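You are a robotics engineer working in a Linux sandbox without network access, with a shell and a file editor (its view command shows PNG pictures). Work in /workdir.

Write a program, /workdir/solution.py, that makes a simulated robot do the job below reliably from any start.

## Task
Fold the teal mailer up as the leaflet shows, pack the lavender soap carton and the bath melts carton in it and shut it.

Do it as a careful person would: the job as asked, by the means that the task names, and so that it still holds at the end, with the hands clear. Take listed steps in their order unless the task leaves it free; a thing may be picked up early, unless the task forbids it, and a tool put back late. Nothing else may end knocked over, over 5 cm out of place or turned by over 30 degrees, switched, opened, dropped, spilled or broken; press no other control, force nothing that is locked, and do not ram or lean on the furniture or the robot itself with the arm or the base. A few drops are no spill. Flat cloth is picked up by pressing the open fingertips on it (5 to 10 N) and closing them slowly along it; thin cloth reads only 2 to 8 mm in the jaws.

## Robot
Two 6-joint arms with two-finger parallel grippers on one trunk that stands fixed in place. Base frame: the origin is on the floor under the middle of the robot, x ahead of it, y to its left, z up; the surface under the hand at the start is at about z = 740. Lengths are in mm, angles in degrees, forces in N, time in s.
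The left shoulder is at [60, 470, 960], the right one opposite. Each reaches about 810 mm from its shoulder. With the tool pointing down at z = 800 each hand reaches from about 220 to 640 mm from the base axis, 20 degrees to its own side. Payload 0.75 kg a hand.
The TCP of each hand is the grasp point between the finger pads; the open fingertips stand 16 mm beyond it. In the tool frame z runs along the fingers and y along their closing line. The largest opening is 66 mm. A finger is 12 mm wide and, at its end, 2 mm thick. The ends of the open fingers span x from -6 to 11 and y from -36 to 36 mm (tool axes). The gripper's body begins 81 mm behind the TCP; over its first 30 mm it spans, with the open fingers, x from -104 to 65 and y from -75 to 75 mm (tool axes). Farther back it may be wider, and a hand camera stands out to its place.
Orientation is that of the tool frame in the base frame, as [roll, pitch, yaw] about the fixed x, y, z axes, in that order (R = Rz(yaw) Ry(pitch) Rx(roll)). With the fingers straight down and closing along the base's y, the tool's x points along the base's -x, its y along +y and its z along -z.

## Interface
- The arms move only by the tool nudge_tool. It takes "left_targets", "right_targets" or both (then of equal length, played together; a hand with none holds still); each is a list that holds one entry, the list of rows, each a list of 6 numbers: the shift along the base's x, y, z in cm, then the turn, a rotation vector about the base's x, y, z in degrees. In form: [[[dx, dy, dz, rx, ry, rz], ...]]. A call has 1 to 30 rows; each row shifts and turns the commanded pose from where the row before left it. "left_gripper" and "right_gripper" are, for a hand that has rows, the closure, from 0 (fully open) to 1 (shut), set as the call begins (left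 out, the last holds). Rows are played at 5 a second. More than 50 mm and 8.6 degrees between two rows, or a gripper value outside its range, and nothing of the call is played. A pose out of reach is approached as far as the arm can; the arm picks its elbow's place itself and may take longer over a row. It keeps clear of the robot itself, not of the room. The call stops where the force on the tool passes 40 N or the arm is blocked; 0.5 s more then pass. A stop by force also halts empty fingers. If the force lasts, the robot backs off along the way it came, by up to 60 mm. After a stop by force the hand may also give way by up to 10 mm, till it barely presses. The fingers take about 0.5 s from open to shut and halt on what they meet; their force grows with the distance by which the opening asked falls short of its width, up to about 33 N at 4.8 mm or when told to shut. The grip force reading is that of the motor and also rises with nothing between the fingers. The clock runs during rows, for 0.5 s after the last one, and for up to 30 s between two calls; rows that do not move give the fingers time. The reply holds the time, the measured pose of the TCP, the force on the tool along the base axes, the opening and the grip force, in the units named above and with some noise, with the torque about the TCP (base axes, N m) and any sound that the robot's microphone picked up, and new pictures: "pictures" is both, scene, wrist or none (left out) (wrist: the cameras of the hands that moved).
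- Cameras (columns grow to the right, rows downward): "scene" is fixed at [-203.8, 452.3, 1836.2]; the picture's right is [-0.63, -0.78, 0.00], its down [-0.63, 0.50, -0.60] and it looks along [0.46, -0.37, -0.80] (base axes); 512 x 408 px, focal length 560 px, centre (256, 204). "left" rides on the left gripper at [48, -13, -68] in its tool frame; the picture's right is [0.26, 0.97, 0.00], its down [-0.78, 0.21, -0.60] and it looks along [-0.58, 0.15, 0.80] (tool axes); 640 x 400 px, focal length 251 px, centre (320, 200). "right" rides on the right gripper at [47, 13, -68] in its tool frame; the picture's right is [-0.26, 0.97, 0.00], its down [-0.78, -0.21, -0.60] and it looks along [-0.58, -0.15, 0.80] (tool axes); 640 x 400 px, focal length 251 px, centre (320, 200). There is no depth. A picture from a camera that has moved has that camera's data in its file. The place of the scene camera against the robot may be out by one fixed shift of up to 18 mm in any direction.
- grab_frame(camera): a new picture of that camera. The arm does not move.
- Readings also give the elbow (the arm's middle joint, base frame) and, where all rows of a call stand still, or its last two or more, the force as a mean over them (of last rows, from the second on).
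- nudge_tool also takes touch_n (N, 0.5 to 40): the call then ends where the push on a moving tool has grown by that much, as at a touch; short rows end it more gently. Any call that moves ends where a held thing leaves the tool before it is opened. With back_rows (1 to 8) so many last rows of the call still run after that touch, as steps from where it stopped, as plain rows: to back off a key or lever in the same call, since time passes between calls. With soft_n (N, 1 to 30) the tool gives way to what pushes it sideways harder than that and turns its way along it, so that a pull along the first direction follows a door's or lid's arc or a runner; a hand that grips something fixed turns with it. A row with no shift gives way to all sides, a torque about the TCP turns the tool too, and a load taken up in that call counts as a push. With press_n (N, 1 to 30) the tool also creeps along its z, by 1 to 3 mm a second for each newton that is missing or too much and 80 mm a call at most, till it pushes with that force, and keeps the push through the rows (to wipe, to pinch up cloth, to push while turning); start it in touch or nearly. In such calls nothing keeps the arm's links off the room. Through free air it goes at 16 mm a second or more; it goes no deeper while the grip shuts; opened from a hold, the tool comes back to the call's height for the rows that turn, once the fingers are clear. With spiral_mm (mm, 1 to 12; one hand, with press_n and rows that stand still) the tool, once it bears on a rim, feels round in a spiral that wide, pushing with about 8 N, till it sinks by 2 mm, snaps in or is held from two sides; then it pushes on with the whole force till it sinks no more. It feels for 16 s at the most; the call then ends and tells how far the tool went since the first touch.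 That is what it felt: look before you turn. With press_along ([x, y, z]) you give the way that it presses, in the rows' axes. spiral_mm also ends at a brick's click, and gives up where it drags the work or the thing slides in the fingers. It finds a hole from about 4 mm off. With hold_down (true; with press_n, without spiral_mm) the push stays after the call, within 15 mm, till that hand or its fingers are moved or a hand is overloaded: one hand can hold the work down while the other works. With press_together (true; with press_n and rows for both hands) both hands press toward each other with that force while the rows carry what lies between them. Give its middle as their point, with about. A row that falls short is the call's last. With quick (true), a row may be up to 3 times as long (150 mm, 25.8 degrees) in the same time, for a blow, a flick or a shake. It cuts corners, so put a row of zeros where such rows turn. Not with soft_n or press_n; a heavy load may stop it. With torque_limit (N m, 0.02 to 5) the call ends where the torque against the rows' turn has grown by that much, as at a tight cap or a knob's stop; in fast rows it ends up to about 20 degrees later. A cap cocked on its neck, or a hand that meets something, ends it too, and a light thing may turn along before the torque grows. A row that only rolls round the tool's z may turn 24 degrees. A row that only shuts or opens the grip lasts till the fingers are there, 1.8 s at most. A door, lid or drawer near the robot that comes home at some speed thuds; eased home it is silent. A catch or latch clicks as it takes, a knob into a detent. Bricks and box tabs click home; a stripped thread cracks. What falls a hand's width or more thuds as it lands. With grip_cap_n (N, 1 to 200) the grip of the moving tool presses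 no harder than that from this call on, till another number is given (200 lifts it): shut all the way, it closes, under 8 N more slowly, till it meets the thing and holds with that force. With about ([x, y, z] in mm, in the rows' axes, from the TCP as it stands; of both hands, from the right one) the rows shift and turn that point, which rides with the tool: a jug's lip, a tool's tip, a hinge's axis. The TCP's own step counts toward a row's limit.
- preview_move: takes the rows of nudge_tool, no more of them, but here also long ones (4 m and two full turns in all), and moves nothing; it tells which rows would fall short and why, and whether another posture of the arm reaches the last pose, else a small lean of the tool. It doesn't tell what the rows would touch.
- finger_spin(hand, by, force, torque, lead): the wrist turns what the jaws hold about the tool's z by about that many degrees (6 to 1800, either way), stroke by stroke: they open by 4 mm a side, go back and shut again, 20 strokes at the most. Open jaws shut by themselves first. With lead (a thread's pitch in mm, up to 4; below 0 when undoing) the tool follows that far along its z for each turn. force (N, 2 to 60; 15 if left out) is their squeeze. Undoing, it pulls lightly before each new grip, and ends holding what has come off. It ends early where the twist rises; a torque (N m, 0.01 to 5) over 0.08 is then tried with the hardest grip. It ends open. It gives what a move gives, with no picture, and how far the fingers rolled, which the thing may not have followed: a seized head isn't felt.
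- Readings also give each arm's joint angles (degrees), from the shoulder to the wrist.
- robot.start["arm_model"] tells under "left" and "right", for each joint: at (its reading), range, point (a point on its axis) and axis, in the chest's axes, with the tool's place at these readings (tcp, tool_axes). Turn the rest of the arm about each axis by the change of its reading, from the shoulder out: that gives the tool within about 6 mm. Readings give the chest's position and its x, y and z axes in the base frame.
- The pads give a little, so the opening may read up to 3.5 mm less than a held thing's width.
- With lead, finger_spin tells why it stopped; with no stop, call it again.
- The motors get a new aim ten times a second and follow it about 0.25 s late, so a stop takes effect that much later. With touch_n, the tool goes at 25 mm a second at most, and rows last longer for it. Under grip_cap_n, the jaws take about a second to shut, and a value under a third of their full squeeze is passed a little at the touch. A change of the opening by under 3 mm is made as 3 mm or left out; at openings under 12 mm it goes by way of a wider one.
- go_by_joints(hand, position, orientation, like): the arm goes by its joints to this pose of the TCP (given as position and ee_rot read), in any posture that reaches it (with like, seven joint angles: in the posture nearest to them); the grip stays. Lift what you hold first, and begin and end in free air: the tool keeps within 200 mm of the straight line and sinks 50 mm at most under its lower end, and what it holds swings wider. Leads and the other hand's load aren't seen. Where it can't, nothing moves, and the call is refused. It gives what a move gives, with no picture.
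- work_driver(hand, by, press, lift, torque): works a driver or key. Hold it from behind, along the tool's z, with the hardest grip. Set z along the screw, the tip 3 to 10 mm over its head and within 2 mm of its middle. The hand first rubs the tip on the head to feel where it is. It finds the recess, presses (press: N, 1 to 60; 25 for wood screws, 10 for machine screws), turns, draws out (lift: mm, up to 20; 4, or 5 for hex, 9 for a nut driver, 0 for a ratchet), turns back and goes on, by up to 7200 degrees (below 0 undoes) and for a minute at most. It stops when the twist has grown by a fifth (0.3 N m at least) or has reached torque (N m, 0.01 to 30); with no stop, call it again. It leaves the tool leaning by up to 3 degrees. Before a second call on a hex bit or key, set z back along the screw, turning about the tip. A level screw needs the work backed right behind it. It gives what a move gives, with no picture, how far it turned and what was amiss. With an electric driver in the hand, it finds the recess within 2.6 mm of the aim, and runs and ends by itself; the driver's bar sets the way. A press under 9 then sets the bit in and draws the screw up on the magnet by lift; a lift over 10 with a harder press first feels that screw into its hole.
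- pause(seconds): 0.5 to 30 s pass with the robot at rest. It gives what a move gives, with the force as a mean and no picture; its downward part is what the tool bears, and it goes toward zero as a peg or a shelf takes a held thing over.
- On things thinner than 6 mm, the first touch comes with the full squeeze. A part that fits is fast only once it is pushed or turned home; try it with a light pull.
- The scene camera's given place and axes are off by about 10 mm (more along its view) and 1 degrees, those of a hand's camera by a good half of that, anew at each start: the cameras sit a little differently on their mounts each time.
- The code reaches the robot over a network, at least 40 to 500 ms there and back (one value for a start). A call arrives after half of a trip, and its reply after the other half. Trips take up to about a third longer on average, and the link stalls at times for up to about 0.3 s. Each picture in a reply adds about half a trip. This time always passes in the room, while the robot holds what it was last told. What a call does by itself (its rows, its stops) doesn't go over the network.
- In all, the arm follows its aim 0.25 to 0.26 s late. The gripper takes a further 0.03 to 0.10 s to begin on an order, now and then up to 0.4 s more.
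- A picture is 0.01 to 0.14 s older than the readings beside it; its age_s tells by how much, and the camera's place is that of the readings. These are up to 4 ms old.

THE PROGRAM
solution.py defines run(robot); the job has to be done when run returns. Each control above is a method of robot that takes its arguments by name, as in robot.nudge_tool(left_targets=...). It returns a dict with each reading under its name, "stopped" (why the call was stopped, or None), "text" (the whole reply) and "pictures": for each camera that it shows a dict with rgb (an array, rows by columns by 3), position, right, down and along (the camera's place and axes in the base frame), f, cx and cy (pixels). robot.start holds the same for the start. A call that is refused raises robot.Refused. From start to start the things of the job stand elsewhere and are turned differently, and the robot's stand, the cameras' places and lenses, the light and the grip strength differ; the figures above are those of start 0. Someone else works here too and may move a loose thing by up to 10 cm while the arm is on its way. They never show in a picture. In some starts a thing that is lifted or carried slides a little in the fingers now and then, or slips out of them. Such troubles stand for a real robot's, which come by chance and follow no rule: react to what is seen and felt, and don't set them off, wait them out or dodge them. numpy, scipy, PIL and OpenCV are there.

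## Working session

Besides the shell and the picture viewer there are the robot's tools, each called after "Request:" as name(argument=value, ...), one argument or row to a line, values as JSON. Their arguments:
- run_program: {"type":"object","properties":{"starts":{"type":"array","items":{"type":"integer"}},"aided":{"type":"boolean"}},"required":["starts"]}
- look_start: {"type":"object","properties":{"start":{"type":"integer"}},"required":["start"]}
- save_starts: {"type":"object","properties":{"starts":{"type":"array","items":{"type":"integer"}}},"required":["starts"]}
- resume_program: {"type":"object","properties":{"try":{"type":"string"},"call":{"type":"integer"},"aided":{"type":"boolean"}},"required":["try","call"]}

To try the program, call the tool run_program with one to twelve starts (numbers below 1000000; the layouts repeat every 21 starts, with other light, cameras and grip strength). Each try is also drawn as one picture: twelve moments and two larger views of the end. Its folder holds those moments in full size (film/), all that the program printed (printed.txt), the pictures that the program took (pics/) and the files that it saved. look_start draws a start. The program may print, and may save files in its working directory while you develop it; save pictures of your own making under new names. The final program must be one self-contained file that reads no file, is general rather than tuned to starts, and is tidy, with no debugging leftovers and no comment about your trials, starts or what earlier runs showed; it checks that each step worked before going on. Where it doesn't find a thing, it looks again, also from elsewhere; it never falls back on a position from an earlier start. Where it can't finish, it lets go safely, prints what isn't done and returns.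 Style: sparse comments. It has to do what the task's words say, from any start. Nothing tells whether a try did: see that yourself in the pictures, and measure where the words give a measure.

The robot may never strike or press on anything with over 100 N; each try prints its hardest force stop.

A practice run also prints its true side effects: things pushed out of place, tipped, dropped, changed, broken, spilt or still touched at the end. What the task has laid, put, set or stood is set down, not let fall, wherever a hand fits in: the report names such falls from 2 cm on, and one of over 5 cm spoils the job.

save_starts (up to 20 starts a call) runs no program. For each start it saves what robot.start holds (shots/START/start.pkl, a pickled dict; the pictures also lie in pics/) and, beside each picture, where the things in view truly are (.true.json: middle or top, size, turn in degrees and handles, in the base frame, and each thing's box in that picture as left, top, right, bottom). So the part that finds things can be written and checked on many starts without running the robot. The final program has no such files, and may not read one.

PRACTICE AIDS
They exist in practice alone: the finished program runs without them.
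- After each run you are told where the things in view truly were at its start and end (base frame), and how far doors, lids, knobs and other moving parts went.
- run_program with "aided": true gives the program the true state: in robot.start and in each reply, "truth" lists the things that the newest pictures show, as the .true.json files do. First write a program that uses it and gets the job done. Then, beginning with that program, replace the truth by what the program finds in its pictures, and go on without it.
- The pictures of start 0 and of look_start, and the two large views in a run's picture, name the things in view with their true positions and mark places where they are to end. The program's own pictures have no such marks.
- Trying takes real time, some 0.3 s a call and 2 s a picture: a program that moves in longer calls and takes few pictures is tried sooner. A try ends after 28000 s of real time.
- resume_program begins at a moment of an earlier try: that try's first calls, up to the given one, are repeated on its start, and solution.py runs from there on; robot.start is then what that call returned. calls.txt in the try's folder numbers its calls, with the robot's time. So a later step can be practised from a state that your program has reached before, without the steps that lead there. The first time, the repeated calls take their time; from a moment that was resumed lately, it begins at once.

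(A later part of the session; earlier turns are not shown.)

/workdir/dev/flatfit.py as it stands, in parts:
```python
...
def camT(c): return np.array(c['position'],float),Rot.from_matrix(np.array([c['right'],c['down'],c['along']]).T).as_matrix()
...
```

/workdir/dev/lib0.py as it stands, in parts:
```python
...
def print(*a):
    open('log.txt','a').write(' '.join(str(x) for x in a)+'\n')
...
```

```bash
cd /workdir; mkdir -p src; cat > src/a_kin.py <<'E'
import cv2
import numpy as np
from scipy.ndimage import map_coordinates
from scipy.spatial.transform import Rotation

HANDS = ('left', 'right')
SIDE = {'left': 1.0, 'right': -1.0}
X, Y, Z = np.eye(3)
TABLE = 740.0


class Failed(Exception):
    """A step cannot be done."""


def vec(*a):
    return np.array(a, float)


def unit(v):
    return np.asarray(v, float) / np.linalg.norm(v)


def exp_rot(w):
    a = np.sqrt(w[0] ** 2 + w[1] ** 2 + w[2] ** 2)
    if a < 1e-12:
        return np.eye(3)
    k = np.array([[0, -w[2], w[1]], [w[2], 0, -w[0]], [-w[1], w[0], 0]]) / a
    return np.eye(3) + np.sin(a) * k + (1 - np.cos(a)) * k @ k


def log_rot(R):
    w = vec(R[2, 1] - R[1, 2], R[0, 2] - R[2, 0], R[1, 0] - R[0, 1]) / 2
    s, c = np.sqrt(w @ w), (np.trace(R) - 1) / 2
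    if c < -0.9:
        return Rotation.from_matrix(R).as_rotvec()
    return w * np.arctan2(s, c) / s if s > 1e-12 else w


def rot(axis, degrees):
    return exp_rot(unit(axis) * np.radians(degrees))


def cross(a, b):
    return a[..., [1, 2, 0]] * b[..., [2, 0, 1]] - a[..., [2, 0, 1]] * b[..., [1, 2, 0]]


def wrap(degrees):
    return (degrees + 180) % 360 - 180


# ---------------------------------------------------------------- arm model

Q_LOW = vec(-175, -104, 2, -175, -105, -175)
Q_HIGH = vec(175, 70, 178, 175, 126, 175)
LINKS = np.array([[0, 0, 48.05], [59.55, 0, 300], [200, 0, 0], [100, 0, 0], [104.74, 0, 0], [95, 0, 0]])
FLANGE = np.array([[0, 0, 1], [0, 1, 0], [-1, 0, 0.0]])
MASSES = ((1, 0.8, (20, 0, 220)), (2, 0.79, (105, 0, 0)), (3, 0.32, (51, 0, 0)),
          (4, 0.41, (47, 0, 10)), (5, 0.75, (15, 0, 10)))
TIP = vec(2.5, 0, 16)


def chain(hand, q):
    """TCP, tool axes, and each joint's point, axis and link frame."""
    s = SIDE[hand]
    p, R = vec(60, 470 * s, 911.95), np.eye(3)
    points, axes, frames = [], [], []
    for k, sign, a, link in zip((2, 1, 1, 0, 1, 0), (-s, 1, 1, -s, 1, -s), np.radians(q - vec(0, 0, 90, 0, 0, 0)), LINKS):
        points.append(p)
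        axes.append(R[:, k] * sign)
        i, j, M = (k + 1) % 3, (k + 2) % 3, np.eye(3)
        M[i, i] = M[j, j] = np.cos(a)
        M[j, i] = np.sin(sign * a)
        M[i, j] = -M[j, i]
        R = R @ M
        p = p + R @ link
        frames.append(R)
    return p, R @ FLANGE, np.array(points), np.array(axes), frames


def forward(hand, q):
    return chain(hand, q)[:2]


def jacobian(hand, q, point=(0, 0, 0)):
    p, R, points, axes, _ = chain(hand, q)
    return p, R, np.vstack([cross(axes, p + R @ point - points).T, axes.T])


def inverse(hand, p, R, q, margin=0.0, steps=40):
    """Joint angles nearest to q that give the pose, and the error left (mm)."""
    weight = vec(1, 1, 1, 150, 150, 150)
    for _ in range(steps):
        p0, R0, J = jacobian(hand, q)
        e = np.r_[p - p0, log_rot(R @ R0.T)] * weight
        if np.abs(e).max() < 0.02:
            break
        J = J * weight[:, None]
        d = np.degrees(np.linalg.solve(J.T @ J + 20 * np.eye(6), J.T @ e))
        q = np.clip(q + d * min(1, 20 / np.abs(d).max()), Q_LOW + margin, Q_HIGH - margin)
    return q, np.abs(e).max()


def weight_torque(hand, q):
    _, _, points, axes, frames = chain(hand, q)
    torque = np.zeros(6)
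    for j, mass, centre in MASSES:
        lever = points[j] + frames[j] @ centre - points[:j + 1]
        torque[:j + 1] += np.sum(axes[:j + 1] * cross(lever, -9.81e-3 * mass * Z), 1)
    return torque
E
cat > src/b_arm.py <<'E'


# ---------------------------------------------------------------- motion

STIFFNESS = vec(1.1, 4.6, 3.9, 0.6, 1.0, 0.3)
SAG = vec(0, 0.13, 0.1, 0, 0, 0)
PLAY = vec(0.27, 0.2, 0.2, 0.1, 0.1, 0.15)
PLAY_LOADED = vec(0, 0.045, 0.06, 0, 0, 0)


class Arm:
    """One arm: its calibration, the pose that it is meant to have and the pose that it was told."""

    def __init__(self, hand):
        self.hand, self.side = hand, SIDE[hand]
        self.offset, self.shift, self.mount = np.zeros(6), np.zeros(3), np.zeros(6)
        self.bias, self.slack, self.push = np.zeros(6), np.zeros(6), np.zeros(3)
        self.q = self.aim = self.told = None
        self.point = TIP

    def read(self, reply):
        h = self.hand
        q = np.delete(np.array(reply[h + '_joint angles'], float), 2)
        p, R = np.array(reply[h + '_position']), Rotation.from_euler('xyz', reply[h + '_ee_rot'], degrees=True).as_matrix()
        self.q = q + np.clip(inverse(h, p, R, q, steps=2)[0] - q, -0.07, 0.07)
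        self.read_pose = p, R
        self.force = np.array(reply.get(h + '_mean force', reply[h + '_force']))
        self.width = reply[h + '_gripper_width']

    def pose(self, q=None, point=TIP):
        """True place of a point of the tool, and the tool's true axes."""
        p, R = forward(self.hand, (self.q if q is None else q) + self.offset)
        return p + self.shift + R @ point, R

    def solve(self, p, R, q, point=TIP, margin=2.0):
        q, error = inverse(self.hand, p - self.shift - R @ point, R, q + self.offset, margin)
        return q - self.offset, error

    def command(self, q, push):
        """The pose to ask for so that the joints come to q, pushing with that force."""
        load = weight_torque(self.hand, q)
        torque = jacobian(self.hand, q, self.point)[2][:3].T @ push / 1000
        q = q + self.bias - SAG * load + self.slack * (PLAY + PLAY_LOADED * np.abs(load - torque)) + torque / STIFFNESS
        return forward(self.hand, np.clip(q, Q_LOW + 0.5, Q_HIGH - 0.5))


class Way:
    """A waypoint: where a point of the tool goes, the tool's axes, and the force it pushes with."""

    def __init__(self, p=None, R=None, push=(0, 0, 0), point=TIP, q=None):
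        self.p, self.R, self.push, self.point, self.q = p, R, np.array(push, float), np.array(point, float), q


class Body:
    def __init__(self, robot):
        self.robot = robot
        self.arms = {h: Arm(h) for h in HANDS}
        self.pictures, self.heard = {}, []
        self.take(robot.start)
        for arm in self.arms.values():
            arm.aim, arm.told = arm.q, arm.read_pose

    def take(self, reply):
        self.reply = reply
        for arm in self.arms.values():
            arm.read(reply)
        return reply

    def sync(self, hand, q):
        """Go to these joint angles by an absolute order, so that the commanded pose is known."""
        arm = self.arms[hand]
        arm.slack, arm.push = np.sign(q - arm.q), np.zeros(3)
        p, R = arm.command(q, arm.push)
        self.take(self.robot.go_by_joints(hand=hand, position=p.tolist(), like=np.insert(q, 2, 0).tolist(),
                                          orientation=Rotation.from_matrix(R).as_euler('xyz', degrees=True).tolist()))
        arm.aim, arm.told = q, (p, R)

    def plan(self, paths, step, turn):
        """Joint angles and pushes, row by row, along each hand's waypoints."""
        rows = {h: [(self.arms[h].aim, self.arms[h].push)] for h in paths}
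        for i in range(max(map(len, paths.values()))):
            legs, n = {}, 1
            for h, path in paths.items():
                q0, push0 = rows[h][-1]
                way = path[i] if i < len(path) else Way(push=push0)
                p0, R0 = self.arms[h].pose(q0, way.point)
                p1, R1 = self.arms[h].pose(way.q, way.point) if way.q is not None else (way.p, way.R)
                d = np.zeros(3) if p1 is None else p1 - p0
                w = np.zeros(3) if R1 is None else log_rot(R1 @ R0.T)
                legs[h] = way, q0, push0, p0, R0, d, w
                n = max(n, np.linalg.norm(d) / step, np.degrees(np.linalg.norm(w)) / turn, np.linalg.norm(way.push - push0) / 3)
                if way.q is not None:
                    n = max(n, np.abs(way.q - q0).max() / turn, np.abs(way.q - q0)[:3].sum() * 9 / step)
            n = int(np.ceil(n - 1e-6))
            for h, (way, q0, push0, p0, R0, d, w) in legs.items():
                for t in np.arange(1, n + 1) / n:
                    last = rows[h][-1][0]
                    if way.q is not None:
                        q = q0 + (way.q - q0) * t
                    else:
                        q, error = self.arms[h].solve(p0 + d * t, exp_rot(w * t) @ R0, last, way.point)
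                        if error > 3 or q[4] < 6 or np.abs(q - last).max() > 25:
                            raise Failed(f'the {h} arm cannot reach {np.round(p0 + d * t)} ({error:.0f}, {q.round()})')
                    rows[h].append((q, push0 + (way.push - push0) * t))
        return rows

    def move(self, step=12, turn=5, grip=None, **paths):
        """Play the waypoints of one hand or both together."""
        paths = {h: p if isinstance(p, list) else [p] for h, p in paths.items()}
        plan, rows, states = self.plan(paths, step, turn), {h: [] for h in paths}, []
        told = {h: self.arms[h].told for h in paths}
        for k in range(1, len(next(iter(plan.values())))):
            legs, n = {}, 1
            for h in paths:
                arm, (q, push) = self.arms[h], plan[h][k]
                arm.point = paths[h][-1].point
                arm.slack = np.clip(arm.slack + (q - plan[h][k - 1][0]) / 0.12, -1, 1)
                p, R = arm.command(q, push)
                legs[h] = np.r_[(p - told[h][0]) / 10, np.degrees(log_rot(R @ told[h][1].T))]
                n = max(n, np.linalg.norm(legs[h][:3]) / 4.8, np.linalg.norm(legs[h][3:]) / 8.4)
                told[h] = p, R
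            n = int(np.ceil(n))
            for h in paths:
                rows[h] += [(legs[h] / n).tolist()] * n
            states += [k] * n
        for first in range(0, len(states), 30):
            order = {h + '_targets': [rows[h][first:first + 30]] for h in paths}
            order.update({h + '_gripper': float(np.clip(1 - w / 66, 0, 1)) for h, w in (grip or {}).items()})
            reply = self.take(self.robot.nudge_tool(**order))
            if reply['stopped']:
                for h in paths:
                    arm = self.arms[h]
                    arm.aim, arm.told, arm.push, arm.slack = arm.q, arm.read_pose, np.zeros(3), np.zeros(6)
                raise Failed(reply['stopped'])
        for h in paths:
            self.arms[h].told = told[h]
            self.arms[h].aim, self.arms[h].push = plan[h][-1]

    def settle(self, *hands, within=1.0, tries=3):
        """In free air: take out what the soft joints leave between aim and place."""
        for _ in range(tries):
            off = [h for h in hands if np.linalg.norm(self.arms[h].pose()[0] - self.arms[h].pose(self.arms[h].aim)[0]) > within]
            if not off:
                return
            for h in off:
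                arm = self.arms[h]
                error = arm.aim - arm.q
                turned = (error * arm.slack < 0) & (np.abs(error) > 0.08)
                arm.slack = np.where(turned, np.sign(error), arm.slack)
                arm.bias = np.clip(arm.bias + 0.8 * error, -2, 2)
            self.move(**{h: Way() for h in off})
E
cat > dev/dbg.py <<'E'


import pickle, traceback
np.set_printoptions(precision=1,suppress=True,linewidth=200)
LOG=[]
def log(*a):
    open('log.txt','a').write(' '.join(str(x) for x in a)+'\n')
_take=Body.take
KNOWN=('time','left_','right_','chest','left joints','right joints')
def take(self,reply):
    _take(self,reply)
    self.n=getattr(self,'n',-1)+1
    self.T={x['name'].replace('teal mailer ',''):x for x in reply.get('truth',[])}
    extra=[l for l in reply['text'].split('\n') if not l.startswith(KNOWN)]
    if extra: log('   !',self.n,' / '.join(extra)[:260])
    return reply
Body.take=take
_move=Body.move
def move(self,*a,**k):
    _move(self,*a,**k)
    LOG.append({h:dict(q=r.q,aim=r.aim,told=r.told,push=r.push,slack=r.slack,bias=r.bias,F=r.force,T=self.reply[h+'_torque'],moved=h in k) for h,r in self.arms.items()})
Body.move=move
def short(n): return ''.join(w[0] for w in n.split()).upper()
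def show(b,tag,*hands):
    m=b.T.get('teal mailer',{})
    s=' '.join(f"{h[0]}:err{b.arms[h].pose()[0]-b.arms[h].pose(b.arms[h].aim)[0]} F{b.arms[h].force.round()}" for h in hands)
    log(f"#{b.n} {b.reply['time']:.0f}s {tag} {s} |",[round(v) for v in m.get('centre',[])],m.get('yaw'),m.get('tilt'),' '.join(f"{short(n)}={x['now']:.0f}" for n,x in sorted(b.T.items()) if 'now' in x and abs(x['now'])>0.7))
def tool(hand,tilt,az,roll):
    """fingers lean by tilt toward the azimuth az (deg, mirrored for left); roll 0: camera side faces back to the shoulder"""
    s=SIDE[hand]
    return rot(Z,-s*az)@rot(Y,-tilt)@rot(Z,s*roll)@np.diag([-1.,1,-1])
def run(robot):
    try: main(robot)
    except Exception: log(traceback.format_exc()[-700:])
    pickle.dump(LOG,open('moves.pkl','wb'))
E
cat > dev/e5.py <<'E'
def main(robot):
    b=Body(robot); rng=np.random.default_rng(2); data=[]
    m=b.T['teal mailer']; c=vec(*m['centre']); Rb=rot(Z,m['yaw'])
    feat=np.array([c+Rb@vec(u,v,0) for u,v in[(225,55),(225,-55),(-225,55),(-225,-55),(140,-100),(-140,-100),(0,-120),(140,90),(-140,90),(130,190),(-130,190),(80,280),(-80,280),(85,0),(-85,0)]])
    body=np.array([[x,y,z] for x in(-104,65) for y in(-75,75) for z in(-81,-130)])
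    home={h:inverse(h,vec(330,400*SIDE[h],980),tool(h,0,30,0),b.arms[h].q)[0] for h in HANDS}
    for h in HANDS: b.sync(h,home[h])
    for h in HANDS:
        s=SIDE[h]; k=0; a=b.arms[h]
        while k<24:
            tip=c+vec(rng.uniform(-100,150),s*rng.uniform(-80,260),rng.choice([40,70,120,200]))
            R=tool(h,rng.uniform(0,50),rng.uniform(-180,180),0); R=R@rot(Z,rng.uniform(-180,180))
            q,e=a.solve(tip,R,a.q,margin=5)
            if e>0.5 or abs(q[3])>100 or q[4]<18 or abs(q[5])>140 or q[2]<25: continue
            p=tip-R@TIP; B=p+body@R.T
            if B[:,2].min()<790 or B[:,0].min()<200 or B[:,0].max()>600: continue
            cam=p+R@vec(47,-13*s,-68); d=(feat-cam)@R; zz=d@vec(-.58,.15*s,.8); u=d@vec(.26*s,.97,0)/zz*251; v=d@vec(-.78,.21*s,-.6)/zz*251
            if ((zz>0)&(abs(u)<310)&(v>-195)&(v<-30+abs(u)*.3)).sum()<5: continue
            if min(a.pose(a.aim+(q-a.aim)*t)[0][2] for t in np.linspace(0,1,12))<775: continue
            b.move(**{h:[Way(q=q),Way()]},grip={h:[66,66,0,30][k%4]},step=35,turn=8); show(b,'at',h); k+=1
            if k%3==0: b.settle(h); show(b,'  settled',h)
            data.append((h,dict(b.reply,pictures=robot.grab_frame(camera=h)['pictures'])))
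        b.move(**{h:[Way(q=home[h])]},step=35,turn=8,grip={h:0})
    pickle.dump(data,open('data.pkl','wb'))
    for x,y,t,az,r in((330,290,0,40,0),(330,290,25,90,60)):
        P={h:vec(x,y*SIDE[h],800) for h in HANDS}
        b.move(**{h:Way(P[h],tool(h,t,az,r)) for h in HANDS},step=25); b.settle(*HANDS)
        b.move(**{h:Way(P[h]-[0,0,60]) for h in HANDS},step=6)
        for d in((0,0,-5),(0,0,-10),(0,0,-16),(4,0,-16),(-4,0,-16),(0,4,-16),(0,-4,-16),(0,0,-16),(0,0,-5)):
            b.move(**{h:[Way(push=d)]*4 for h in HANDS}); show(b,str(d),*HANDS)
        b.move(**{h:Way(P[h]) for h in HANDS},step=25)
E
cat > dev/mk.sh <<'E'
cd /workdir; cat src/*.py dev/dbg.py "$@" > solution.py; python3 -c "import ast;ast.parse(open('solution.py').read())"
E
sh dev/mk.sh dev/e5.py
```

```text
(no output)
```

Request:
run_program(
  starts=[15,3],
  aided=true,
)

```text
start 15: the program ran to its end; ended at 318 s after 154 calls; force stops 1, the hardest at 42 N; side effects: none; picture: runs/009_start15/film.png
truly, at the start (base frame, mm): teal mailer middle [348.0, 19.0, 741.0], turned -96.0 degrees; lavender soap carton middle [535.0, 204.0, 749.0], turned 55.0 degrees; teal mailer inside top [352.0, 19.0, 743.0], turned -96.0 degrees; bath melts carton middle [442.0, -269.0, 749.0], turned -25.0 degrees; teal mailer right inner wall middle [327.0, -174.0, 741.0], turned to 0.0 degrees (shut 90.0, open 0.0); teal mailer right wall top middle [330.0, -140.0, 741.0], turned to 0.0 degrees (shut 90.0, open 0.0); teal mailer right outer wall middle [334.0, -105.0, 741.0], turned to -0.0 degrees (shut 90.0, open 0.0); teal mailer right front ear middle [249.0, -86.0, 741.0], turned to -0.0 degrees (shut 90.0, open 0.0); teal mailer right back ear middle [422.0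, -105.0, 741.0], turned to 0.0 degrees (shut 90.0, open 0.0); teal mailer front wall middle [261.0, 29.0, 741.0], turned to 0.0 degrees (shut 90.0, open 0.0); teal mailer right lid wing middle [510.0, -105.0, 741.0], turned to 0.0 degrees (shut 90.0, open 0.0); teal mailer back wall middle [436.0, 9.0, 741.0], turned to -0.0 degrees (shut 90.0, open 0.0); teal mailer lid middle [521.0, 0.0, 741.0], turned to -0.0 degrees (shut 90.0, open 0.0); teal mailer left front ear middle [275.0, 143.0, 741.0], turned to -0.0 degrees (shut 90.0, open 0.0); teal mailer left outer wall middle [362.0, 143.0, 741.0], turned to -0.0 degrees (shut 90.0, open 0.0)
truly, at the end (base frame, mm): teal mailer middle [348.0, 19.0, 741.0], turned -96.0 degrees; lavender soap carton middle [535.0, 204.0, 749.0], turned 55.0 degrees; teal mailer inside top [352.0, 19.0, 743.0], turned -96.0 degrees; bath melts carton middle [442.0, -269.0, 749.0], turned -25.0 degrees; teal mailer left inner wall middle [370.0, 212.0, 741.0], turned to 0.0 degrees (shut 90.0, open 0.0); teal mailer right inner wall middle [327.0, -174.0, 741.0], turned to 0.0 degrees (shut 90.0, open 0.0); teal mailer left wall top middle [366.0, 178.0, 741.0], turned to 0.0 degrees (shut 90.0, open 0.0); teal mailer right wall top middle [330.0, -140.0, 741.0], turned to 0.0 degrees (shut 90.0, open 0.0); teal mailer left outer wall middle [362.0, 143.0, 741.0], turned to -0.0 degrees (shut 90.0, open 0.0); teal mailer left front ear middle [275.0, 143.0, 741.0], turned to -0.0 degrees (shut 90.0, open 0.0); teal mailer right outer wall middle [334.0, -105.0, 741.0], turned to -0.0 degrees (shut 90.0, open 0.0); teal mailer right back ear middle [422.0, -105.0, 741.0], turned to 0.0 degrees (shut 90.0, open 0.0); teal mailer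 left back ear middle [447.0, 124.0, 741.0], turned to 0.0 degrees (shut 90.0, open 0.0); teal mailer right front ear middle [249.0, -86.0, 741.0], turned to -0.0 degrees (shut 90.0, open 0.0); teal mailer right lid wing middle [510.0, -105.0, 741.0], turned to 0.0 degrees (shut 90.0, open 0.0); teal mailer front wall middle [261.0, 29.0, 741.0], turned to 0.0 degrees (shut 90.0, open 0.0)
truly, parts that move: teal mailer right inner wall turns from 90 (shut) to 0 (open) degrees: 0 at the start, 0 to 0 on the way, 0 at the end; teal mailer right wall top turns from 90 (shut) to 0 (open) degrees: 0 at the start, 0 to 0 on the way, 0 at the end; teal mailer right outer wall turns from 90 (shut) to 0 (open) degrees: -0 at the start, -0 to -0 on the way, -0 at the end; teal mailer right front ear turns from 90 (shut) to 0 (open) degrees: -0 at the start, -0 to -0 on the way, -0 at the end; teal mailer right back ear turns from 90 (shut) to 0 (open) degrees: 0 at the start, 0 to 0 on the way, 0 at the end; teal mailer front wall turns from 90 (shut) to 0 (open) degrees: 0 at the start, 0 to 0 on the way, 0 at the end; teal mailer right lid wing turns from 90 (shut) to 0 (open) degrees: 0 at the start, 0 to 0 on the way, 0 at the end; teal mailer back wall turns from 90 (shut) to 0 (open) degrees: -0 at the start, -0 to -0 on the way, -0 at the end

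start 3: the program ran to its end; ended at 380 s after 179 calls; force stops 0; side effects: none; picture: runs/009_start3/film.png
truly, at the start (base frame, mm): teal mailer middle [303.0, 68.0, 741.0], turned -90.0 degrees; lavender soap carton middle [456.0, 439.0, 749.0], turned -54.0 degrees; teal mailer inside top [307.0, 68.0, 743.0], turned -90.0 degrees; bath melts carton middle [558.0, -111.0, 749.0], turned 90.0 degrees; teal mailer right back ear middle [390.0, -47.0, 741.0], turned to 0.0 degrees (shut 90.0, open 0.0); teal mailer right outer wall middle [303.0, -57.0, 741.0], turned to -0.0 degrees (shut 90.0, open 0.0); teal mailer right wall top middle [303.0, -92.0, 741.0], turned to 0.0 degrees (shut 90.0, open 0.0); teal mailer right inner wall middle [303.0, -126.0, 741.0], turned to 0.0 degrees (shut 90.0, open 0.0); teal mailer right lid wing middle [478.0, -37.0, 741.0], turned to 0.0 degrees (shut 90.0, open 0.0); teal mailer back wall middle [391.0, 68.0, 741.0], turned to -0.0 degrees (shut 90.0, open 0.0); teal mailer right front ear middle [216.0, -47.0, 741.0], turned to -0.0 degrees (shut 90.0, open 0.0); teal mailer lid middle [477.0, 68.0, 741.0], turned to -0.0 degrees (shut 90.0, open 0.0); teal mailer front wall middle [215.0, 68.0, 741.0], turned to 0.0 degrees (shut 90.0, open 0.0); teal mailer left inner wall middle [303.0, 262.0, 741.0], turned to 0.0 degrees (shut 90.0, open 0.0); teal mailer left wall top middle [303.0, 228.0, 741.0], turned to 0.0 degrees (shut 90.0, open 0.0); teal mailer left back ear middle [389.0, 183.0, 741.0], turned to 0.0 degrees (shut 90.0, open 0.0)
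truly, at the end (base frame, mm): teal mailer middle [304.0, 66.0, 742.0], turned -90.0 degrees; lavender soap carton middle [456.0, 439.0, 749.0], turned -54.0 degrees; teal mailer inside top [308.0, 66.0, 743.0], turned -90.0 degrees; bath melts carton middle [558.0, -111.0, 749.0], turned 90.0 degrees; teal mailer left inner wall middle [303.0, 260.0, 742.0], turned to -0.6 degrees (shut 90.0, open 0.0); teal mailer left wall top middle [303.0, 226.0, 742.0], turned to -0.4 degrees (shut 90.0, open 0.0); teal mailer left outer wall middle [304.0, 191.0, 742.0], turned to 0.5 degrees (shut 90.0, open 0.0); teal mailer left back ear middle [390.0, 181.0, 742.0], turned to 0.0 degrees (shut 90.0, open 0.0); teal mailer left front ear middle [217.0, 181.0, 742.0], turned to -0.0 degrees (shut 90.0, open 0.0); teal mailer right inner wall middle [305.0, -128.0, 742.0], turned to 0.0 degrees (shut 90.0, open 0.0); teal mailer left lid wing middle [478.0, 172.0, 741.0], turned to -0.0 degrees (shut 90.0, open 0.0); teal mailer right wall top middle [305.0, -94.0, 742.0], turned to 0.0 degrees (shut 90.0, open 0.0); teal mailer right outer wall middle [305.0, -59.0, 742.0], turned to 0.1 degrees (shut 90.0, open 0.0); teal mailer back wall middle [392.0, 67.0, 741.0], turned to -0.0 degrees (shut 90.0, open 0.0); teal mailer right back ear middle [391.0, -48.0, 742.0], turned to 0.1 degrees (shut 90.0, open 0.0); teal mailer front wall middle [216.0, 66.0, 742.0], turned to -0.0 degrees (shut 90.0, open 0.0)
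truly, parts that move: teal mailer right back ear turns from 90 (shut) to 0 (open) degrees: 0 at the start, 0 to 0.1 on the way, 0.1 at the end; teal mailer right outer wall turns from 90 (shut) to 0 (open) degrees: -0 at the start, -0 to 0.1 on the way, 0.1 at the end; teal mailer right wall top turns from 90 (shut) to 0 (open) degrees: 0 at the start, 0 to 0 on the way, 0 at the end; teal mailer right inner wall turns from 90 (shut) to 0 (open) degrees: 0 at the start, 0 to 0 on the way, 0 at the end; teal mailer right lid wing turns from 90 (shut) to 0 (open) degrees: 0 at the start, 0 to 0 on the way, 0 at the end; teal mailer back wall turns from 90 (shut) to 0 (open) degrees: -0 at the start, -0 to -0 on the way, -0 at the end; teal mailer right front ear turns from 90 (shut) to 0 (open) degrees: -0 at the start, -0 to -0 on the way, -0 at the end; teal mailer lid turns from 90 (shut) to 0 (open) degrees: -0 at the start, -0 to -0 on the way, -0 at the end
```

```bash
cd /workdir; d=$(ls -d runs/* | tail -2|head -1); echo $d; cut -d'|' -f1 $d/log.txt | sed -n '1,16p;62,200p'
```

```text
runs/009_start15
#4 13s at l:err[-0.1 -0.3  3. ] F[-2.  4. -0.] 
#5 20s at l:err[-0.3  0.4  0.6] F[ 3. -1. -2.] 
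#6 24s at l:err[1.1 2.  2.3] F[-3.  3.  1.] 
#7 25s   settled l:err[0.8 0.1 0.2] F[-4.  2.  1.] 
#8 30s at l:err[-0.9 -0.3 -1.6] F[ 3. -4. -1.] 
#9 35s at l:err[-1.5 -0.6 -1.7] F[ 3. -4.  0.] 
#10 41s at l:err[-1.7 -0.7  1.2] F[-5.  6. -2.] 
#13 44s   settled l:err[ 1.2 -0.1  4.4] F[ 4. -3. -0.] 
#14 47s at l:err[1.5 1.  2. ] F[ 6. -6.  0.] 
#15 52s at l:err[ 1.6 -0.3  1.9] F[ 3. -5. -0.] 
#16 56s at l:err[2.4 0.1 3.9] F[-5.  4. -0.] 
#18 57s   settled l:err[-0.1 -0.5  0.1] F[-4.  3. -0.] 
#20 67s at l:err[ 2.5 -1.3  0.4] F[ 2. -1. -2.] 
#22 77s at l:err[-0.1 -1.5  1.4] F[-4.  4. -1.] 
#23 82s at l:err[-1.2 -0.1 -1.2] F[ 2. -5.  0.] 
#24 82s   settled l:err[-0.1  0.1 -0.2] F[ 3. -5. -0.] 
#81 271s at r:err[ 0.1 -0.5 -0.5] F[ 2.  2. -0.] 
#82 275s at r:err[ 2.1 -2.9 -0.5] F[-3. -2. -0.] 
#85 278s   settled r:err[-0.7 -0.5 -1. ] F[3. 3. 0.] 
#91 292s (0, 0, -5) l:err[-0.9  0.9  0. ] F[0. 1. 7.] r:err[-0.9  0.6  0.4] F[ 0. -1. 10.] 
#92 294s (0, 0, -10) l:err[-0.8  0.9 -0.1] F[ 0.  1. 15.] r:err[-0.7  0.5  0.4] F[ 1. -1. 15.] 
#93 296s (0, 0, -16) l:err[-0.9  0.9 -0. ] F[ 1.  0. 16.] r:err[-0.8  0.4  0.4] F[ 1. -0. 17.] 
#94 297s (4, 0, -16) l:err[-0.7  0.8 -0.1] F[-4.  2. 18.] r:err[-0.5  0.6  0.3] F[-4. -1. 20.] 
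#95 299s (-4, 0, -16) l:err[-1.  1. -0.] F[ 6.  1. 17.] r:err[-0.9  0.3  0.5] F[ 6. -1. 18.] 
#96 301s (0, 4, -16) l:err[-0.9  1.1 -0.1] F[ 1. -5. 15.] r:err[-0.7  0.5  0.5] F[ 2. -6. 20.] 
#97 303s (0, -4, -16) l:err[-0.8  0.8 -0. ] F[ 1.  6. 16.] r:err[-0.8  0.3  0.4] F[ 1.  5. 16.] 
#98 304s (0, 0, -16) l:err[-0.9  0.9 -0. ] F[ 1.  1. 16.] r:err[-0.8  0.5  0.4] F[ 1. -1. 17.] 
#99 306s (0, 0, -5) l:err[-0.9  0.8 -0. ] F[0. 1. 8.] r:err[-0.8  0.7  0.4] F[ 0. -1. 12.] 
#103 314s (0, 0, -5) l:err[-1.6  1.7  1.9] F[-6.  2. 16.] r:err[-0.8 -0.4  4.4] F[-9. -6. 25.] 
#104 315s (0, 0, -10) l:err[-1.4  1.7  2. ] F[-7.  5. 25.] r:err[-0.3 -0.4  4.4] F[-7. -6. 29.] 
#105 317s (0, 0, -16) l:err[-1.4  1.8  1.8] F[-7.  4. 29.] r:err[-0.5 -0.2  4.3] F[-8. -6. 36.] 
   ! 106 stops so far: 1, the hardest at 42 N / stopped in row 4 (right hand): the force on the tool passed its limit at 42 N (the readings are from after the stop); the commanded pose is now the measured one
Traceback (most recent call last):
  File "solution.py", line 294, in run
    try: main(robot)
         ~~~~^^^^^^^
  File "solution.py", line 326, in main
    b.move(**{h:[Way(push=d)]*4 for h in HANDS}); show(b,str(d),*HANDS)
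    ~~~~~~^^^^^^^^^^^^^^^^^^^^^^^^^^^^^^^^^^^^^^
  File "solution.py", line 281, in move
    _move(self,*a,**k)
    ~~~~~^^^^^^^^^^^^^
  File "solution.py", line 244, in move
    raise Failed(reply['stopped'])
<run_path>.Failed: stopped in row 4 (right hand): the force on the tool passed its limit at 42 N (the readings are from after the stop); the commanded pose is now the measured one
```

```bash
cd /workdir; cat > dev/load.py <<'E'
import glob,pickle,sys,json
for f in sorted(glob.glob('/workdir/src/*.py')): exec(compile(open(f).read(),f,'exec'))
np.set_printoptions(precision=2,suppress=True,linewidth=200)
E
cat > tmp/t2.py <<'E'
exec(open('dev/load.py').read())
for st in(15,3):
  D=pickle.load(open(f'runs/009_start{st}/moves.pkl','rb'))
  for h in HANDS:
    F=[d[h] for d in D if d[h]['moved'] and not d[h]['push'].any() and forward(h,d[h]['q'])[0][2]>785]
    E=np.array([d['q']-inverse(h,*d['told'],d['q'])[0] for d in F]); G=np.array([weight_torque(h,d['q']) for d in F]); S=np.array([d['slack'] for d in F])
    o=[]
    for j in range(6):
        A=np.c_[G[:,j],-S[:,j],-S[:,j]*abs(G[:,j]),np.ones(len(S))*.3]; x=np.linalg.solve(A.T@A+.05*np.eye(4),A.T@E[:,j]); o.append(np.r_[x,np.std(E[:,j]-A@x)])
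    print(st,h,len(F),'sag,play,playload,const,res'); print(np.round(o,3).T)
    F=[d[h] for d in D if d[h]['push'].any()]
    E=np.array([d['q']-inverse(h,*d['told'],d['q'])[0] for d in F]); T=np.array([jacobian(h,d['q'])[2].T@np.r_[d['F']/1000,d['T']] for d in F])
    print('  K',np.array([np.polyfit(E[:9,j],T[:9,j],1)[0] for j in range(6)]),np.array([np.corrcoef(E[:9,j],T[:9,j])[0,1] for j in range(6)]))
E
python3 tmp/t2.py
cat > tmp/t.py <<'E'
exec(open('dev/load.py').read())
import importlib; sys.path.insert(0,'dev'); import flatfit as ff
out=[]
for st,cen,yaw in((3,(303,68),-90),(15,(348,19),-96.4)):
    for h,r in pickle.load(open(f'runs/009_start{st}/data.pkl','rb')):
        c=r['pictures'][h]; T0=ff.camT(c); T,inf=ff.fit(c,T0,cen,yaw); out.append((st,h,r,T,inf,cen,yaw))
pickle.dump(out,open('tmp/fits.pkl','wb'))
def model(x,h,r):
    if 'q' not in r:
        a=Arm(h); a.read(r); r['q']=a.q; r['g']=weight_torque(h,a.q); p,R=a.read_pose; T0=ff.camT(r['pictures'][h]); r['m']=R.T@(T0[0]-p),R.T@T0[1]
    p1,R1=forward(h,r['q']+x[:6]+x[6:12]*r['g']+x[24:30]*np.tanh(r['g']/.05)); sh=vec(60,470*SIDE[h],960); B=exp_rot(np.radians(x[21:24])); p1=sh+B@(p1-sh)+x[18:21]; R1=B@R1
    R=R1@exp_rot(np.radians(x[15:18]))@r['m'][1]
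    return p1+R1@(r['m'][0]+x[12:15]),R
e=1e-4
for st in(3,15):
  for h in HANDS:
    D=[o for o in out if o[0]==st and o[1]==h and o[4]['good'].sum()>70 and np.median(abs(o[4]['r']))<.5]
    Ws=[np.linalg.cholesky(np.linalg.inv(np.linalg.inv(o[4]['H']+1e-4*np.eye(6))+.09*np.eye(6))).T for o in D]
    for name,sig in(('off',[2]*6+[e]*6+[4]*3+[1]*3+[e]*12),('+shift',[2]*6+[e]*6+[4]*3+[1]*3+[3]*3+[e]*9),('+sag',[2]*6+[.5]*6+[4]*3+[1]*3+[3]*3+[e]*9),('+all',[2]*6+[.5]*6+[4]*3+[1]*3+[3]*3+[.5]*9)):
        sig=np.array(sig)
        def err(x): return np.array([np.r_[p-o[3][0],200*log_rot(R@o[3][1].T)] for o in D for p,R in[model(x,h,o[2])]])
        f=lambda y:np.r_[np.concatenate([W@e/np.sqrt(1+np.sum((W@e0)**2)/12) for W,e,e0 in zip(Ws,err(y*sig),E)]),y]
        y=np.zeros(30); E=err(y)*0
        for it in range(4):
            r=f(y); J=np.array([(f(y+np.eye(30)[i]*1e-3)-r)/1e-3 for i in range(30)]).T; y=y-np.linalg.lstsq(J,r,rcond=None)[0]; E=err(y*sig)
        x=y*sig
        print(st,h,len(D),name,np.median(abs(E),0),round(np.mean(f(y)**2),2))
        if name in('+shift','+all'): print('    ',x[:6],x[12:21],*([x[6:12],x[21:]] if name=='+all' else []))
E
python3 tmp/t.py
```

```text
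15 left 41 sag,play,playload,const,res
[[ 0.    0.13  0.01  0.31  0.95 -0.67]
 [ 0.34  0.35  0.93  0.11  0.14  0.3 ]
 [ 0.    0.04 -0.13  0.2  -0.72  0.34]
 [-0.08 -0.48  1.16 -0.17  0.34 -0.09]
 [ 0.11  0.23  0.5   0.19  0.23  0.25]]
  K [ 1.35  4.52  5.22  0.74  1.31 -0.11] [ 0.99  0.96  0.98  0.92  0.97 -0.48]
15 right 45 sag,play,playload,const,res
[[ 0.    0.1   0.19  0.81  0.24  0.34]
 [ 0.28  0.17  0.63  0.15  0.05  0.45]
 [ 0.    0.05 -0.05  0.13 -0.12 -0.04]
 [-0.14  0.16 -1.26  0.21  0.31 -0.02]
 [ 0.11  0.13  0.24  0.27  0.23  0.34]]
  K [1.47 3.95 5.25 0.89 1.29 0.16] [0.98 0.96 0.99 0.95 0.98 0.41]
3 left 51 sag,play,playload,const,res
[[ 0.    0.12  0.2  -0.97  0.05 -0.01]
 [ 0.23  0.04  0.27  0.08  0.11  0.29]
 [ 0.    0.06  0.03  1.49 -0.11  0.47]
 [ 0.17 -0.3  -0.74 -0.12 -0.54  0.28]
 [ 0.11  0.3   0.33  0.23  0.26  0.26]]
  K [1.32 4.22 4.88 0.85 1.18 0.12] [0.99 0.94 0.96 0.91 0.97 0.54]
3 right 53 sag,play,playload,const,res
[[ 0.    0.09  0.1   0.52  0.02 -1.66]
 [ 0.21 -0.    0.54  0.05  0.17  0.3 ]
 [ 0.    0.07  0.01  0.35 -0.01 -0.15]
 [-0.31  0.82  0.27  0.11  0.06 -0.18]
 [ 0.16  0.26  0.47  0.2   0.35  0.27]]
  K [1.42 3.57 5.07 0.79 1.4  0.12] [0.97 0.89 0.95 0.91 0.97 0.44]
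3 left 24 off [1.2 0.9 0.9 1.1 0.8 0.3] 1.19
3 left 24 +shift [0.5 0.5 0.5 0.6 0.6 0.2] 0.76
     [ 0.6  0.4  0.  -2.3 -2.8 -0.1] [-6.9 -1.7  8.9 -0.4  0.5  0.2 -8.6  0.3  0.1]
3 left 24 +sag [0.5 0.7 0.5 0.6 0.5 0.2] 0.68
3 left 24 +all [0.7 0.5 0.5 0.4 0.4 0.2] 0.52
     [ 0.6 -0.2  0.6 -2.  -2.9 -0.1] [-6.7 -1.5  8.4 -0.3  0.5  0.2 -6.8 -0.8 -1.7] [-0.   0.   0.  -0.2 -0.2 -0. ] [ 0.3 -0.4 -0.   0.  -0.   0.  -0.  -0.   0. ]
3 right 24 off [1.4 1.2 0.9 0.5 0.7 0.4] 1.05
3 right 24 +shift [1.2 0.8 0.5 0.4 0.7 0.2] 0.66
     [ 0.3  0.2 -0.2 -1.8  1.6 -0.1] [ 4.4  2.5 -3.3 -0.3 -0.6 -0.1  2.7  4.4 -0.6]
3 right 24 +sag [1.1 0.7 0.4 0.4 0.7 0.3] 0.64
3 right 24 +all [1.  0.7 0.6 0.4 0.6 0.3] 0.62
     [ 0.3 -0.2 -0.2 -1.7  1.6 -0.1] [ 4.4  2.4 -3.2 -0.4 -0.6 -0.1  3.7  4.6 -1.5] [ 0.   0.   0.   0.1 -0.  -0. ] [-0.2 -0.   0.   0.  -0.  -0.   0.  -0.   0. ]
15 left 23 off [0.9 1.1 0.5 0.5 0.5 0.3] 0.7
15 left 23 +shift [0.6 0.6 0.4 0.4 0.3 0.2] 0.48
     [-0.3 -0.1  0.1  1.4 -1.2 -0.2] [ 1.   6.7 -0.3  0.  -0.4 -0.3 -2.8  1.5 -0.7]
15 left 23 +sag [0.6 0.5 0.4 0.4 0.3 0.2] 0.47
15 left 23 +all [0.6 0.7 0.3 0.4 0.3 0.2] 0.45
     [-0.3  0.  -0.   1.3 -1.3 -0.2] [ 0.9  6.7 -0.3 -0.  -0.4 -0.3 -3.   1.7 -0.5] [-0.   0.   0.  -0.1  0.1 -0. ] [-0.2  0.   0.  -0.   0.  -0.   0.  -0.  -0. ]
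15 right 24 off [0.8 0.6 0.6 0.3 0.4 0.2] 0.82
15 right 24 +shift [0.6 0.4 0.6 0.4 0.4 0.1] 0.63
     [ 0.9 -0.1  0.  -2.9 -0.7  2.1] [  2.5  -5.5 -11.1  -0.    0.1   0.8  -2.9   2.7  -0.3]
15 right 24 +sag [0.5 0.4 0.6 0.3 0.3 0.1] 0.59
15 right 24 +all [0.5 0.3 0.7 0.2 0.3 0.2] 0.52
     [ 0.7 -0.6 -0.  -3.1 -0.7  1.9] [  2.2  -5.3 -11.3   0.    0.1   0.8  -3.3   3.8  -0.5] [-0.   0.   0.   0.2 -0.1  0. ] [-0.1  0.4  0.  -0.  -0.  -0.  -0.   0.   0.1]
```

```bash
cd /workdir; sed -i 's/^STIFFNESS = .*/STIFFNESS = vec(1.38, 4.4, 5.1, 0.85, 1.3, 0.4)/; s/^SAG = .*/SAG = vec(0, 0.11, 0.12, 0, 0.1, 0)/; s/^PLAY = .*/PLAY = vec(0.26, 0.15, 0.36, 0.11, 0.11, 0.28)/; s/^PLAY_LOADED = .*/PLAY_LOADED = vec(0, 0.05, 0.03, 0, 0, 0)/' src/b_arm.py
cat > tmp/t2.py <<'E'
exec(open('dev/load.py').read())
rows=[]
for st,h in((3,'left'),(15,'right')):
    D=[r for hh,r in pickle.load(open(f'runs/009_start{st}/data.pkl','rb')) if hh==h]
    ims=[]
    for w in(66,30,0):
        S=[r for r in D if abs(r[h+'_gripper_width']-w)<5]; print([r[h+'_gripper_width'] for r in S][:4])
        m=np.max([r['pictures'][h]['rgb'] for r in S],0); ims.append(m)
        cv2.imwrite(f'tmp/f_{st}_{h}_{w}.png',m[...,::-1])
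    rows.append(np.hstack(ims))
    z=[cv2.resize(m[110:210,210:423],None,fx=3,fy=3,interpolation=cv2.INTER_CUBIC) for m in ims]
    rows.append(np.pad(np.hstack(z),((0,0),(0,3),(0,0))))
cv2.imwrite('tmp/m.png',(255*(np.vstack(rows)/255)**.7).astype('u1')[...,::-1])
E
python3 tmp/t2.py
```

```text
[66.0, 66.0, 66.0, 66.0]
[30.0, 30.0, 30.0, 30.0]
[0.0, 0.0, 0.0, 0.0]
[66.0, 66.0, 66.0, 66.0]
[29.9, 29.9, 29.9, 29.9]
[0.0, 0.0, 0.0, 0.0]
```

View /workdir/tmp/m.png

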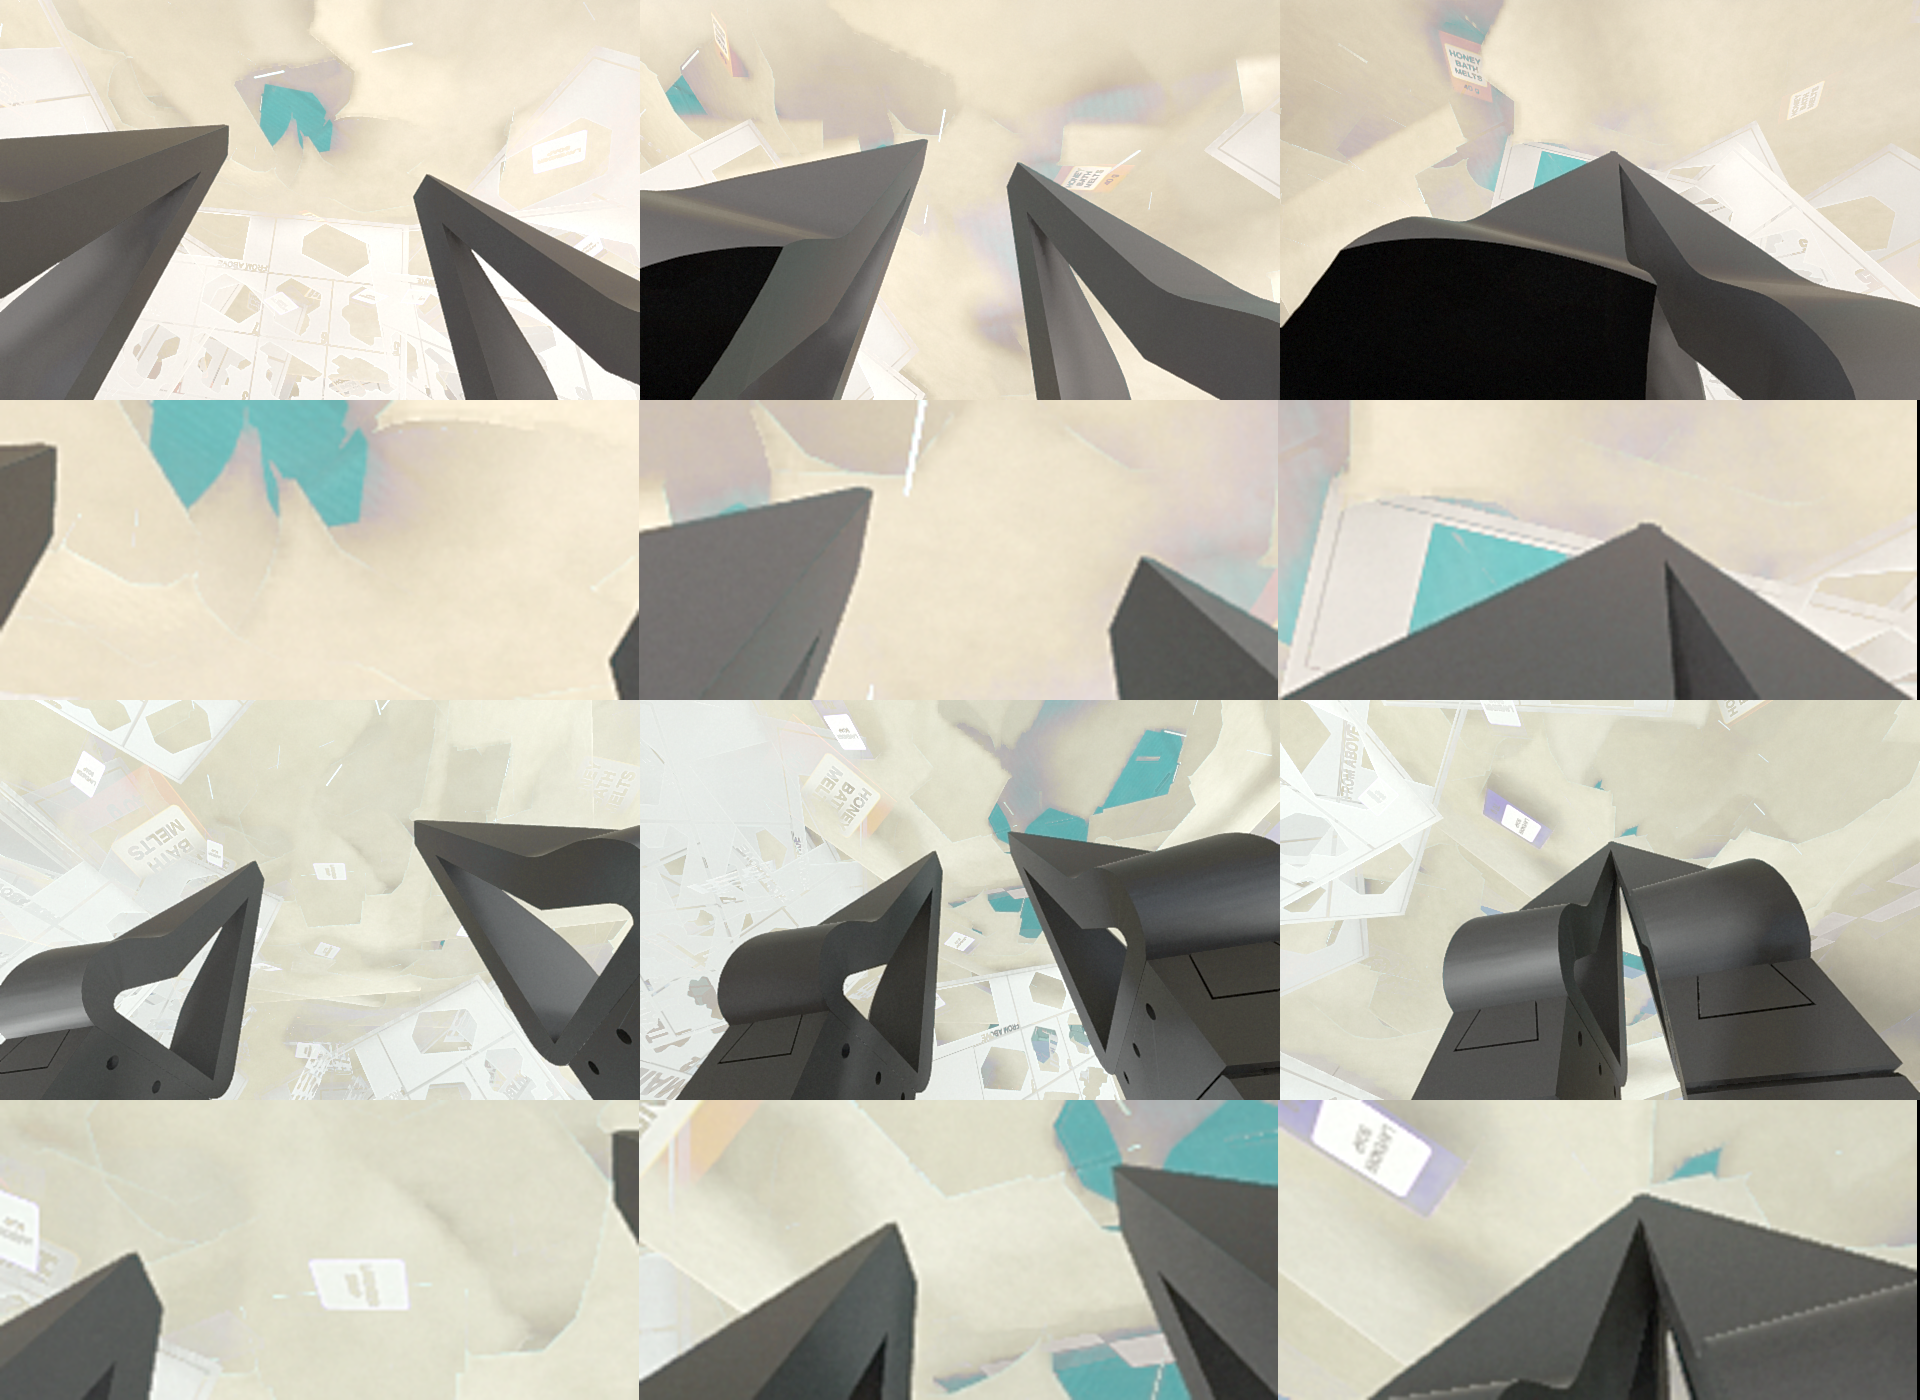

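```bash
cd /workdir; cat > tmp/t2.py <<'E'
exec(open('dev/load.py').read())
sys.path.insert(0,'dev'); import flatfit as ff
M={(3,'left'):[-6.9,-1.7,8.9,-.4,.5,.2],(15,'right'):[2.5,-5.5,-11.1,0,.1,.8],(3,'right'):[4.4,2.5,-3.3,-.3,-.6,-.1],(15,'left'):[1,6.7,-.3,0,-.4,-.3]}
def cam(st,h):
    r=[r for hh,r in pickle.load(open(f'runs/009_start{st}/data.pkl','rb')) if hh==h][0]
    a=Arm(h); a.read(r); p,R=a.read_pose; T0=ff.camT(r['pictures'][h]); x=np.array(M[st,h])
    return R.T@(T0[0]-p)+x[:3],exp_rot(np.radians(x[3:]))@R.T@T0[1]
def ray(c,px): return c[1]@vec((px[0]-320)/251,(px[1]-200)/251,1)
def on(c,px,y): r=ray(c,px); return (c[0]+r*(y-c[0][1])/r[1]).round(1)
def tri(c,obs):
    A=[];b=[]
    for px,y in obs:
        r=unit(ray(c,px)); P=np.eye(3)-np.outer(r,r); A.append(P); b.append(P@(c[0]-[0,y,0]))
    return np.linalg.lstsq(np.vstack(A),np.concatenate(b),rcond=None)[0].round(1)
c=cam(3,'left'); print(c[0],tri(c,[((228.5,125),-33),((427,175),33),((287.5,140),-15),((378,162),15),((333,151.5),0)]),tri(c,[((227.5,155),-33),((414,198),33)]))
c=cam(15,'right'); print(c[0],tri(c,[((255,161),-33),((415,121),33),((295,151),-15),((369,132),15),((330,141.5),0)]),tri(c,[((264,179),-33),((415,143),33)]))
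print('inner face -x base',tri(c,[((232,382),-33),((297,378),-15)]),tri(c,[((535,350),33),((460,363),15)]))
print('bulge inner',tri(c,[((82,285),-33),((180,262),-15),((278,243),0)]),' outer',tri(c,[((78,290),-15),((163,270),0)]))
print('kink',tri(c,[((172,228),-33),((245,210),-15)]),tri(c,[((110,240),-33),((208,218),-15),((288,203),0)]),'outer kink',tri(c,[((135,225),-15),((218,210),0)]))
print('right finger outer bulge',tri(c,[((600,133),15),((470,160),0)]))
print('plate',tri(c,[((70,335),-15),((153,312),0)]),tri(c,[((187,308),-15),((282,287),0)]),tri(c,[((40,395),-15),((135,395),0)]))
E
python3 tmp/t2.py
```

```text
[ 41.  -14.5 -58.9] [ 8.6 -0.8 14.8] [-1.4 -0.5 14.7]
[ 50.1   6.  -78.1] [ 9.3 -0.9 16.5] [-0.6 -1.2 17.7]
inner face -x base [-18.6  -4.2 -54. ] [-28.3   6.1 -51. ]
bulge inner [ 27.5  -6.3 -54.3]  outer [ 27.8 -23.4 -55.6]
kink [ 22.   -3.5 -36.5] [ 29.   -4.8 -46.9] outer kink [ 31.2 -15.7 -47.8]
right finger outer bulge [ 29.7  20.9 -48.4]
plate [ 22.8 -26.6 -59.1] [ 22.1  -7.2 -57.7] [ 21.8 -24.2 -67.7]
```

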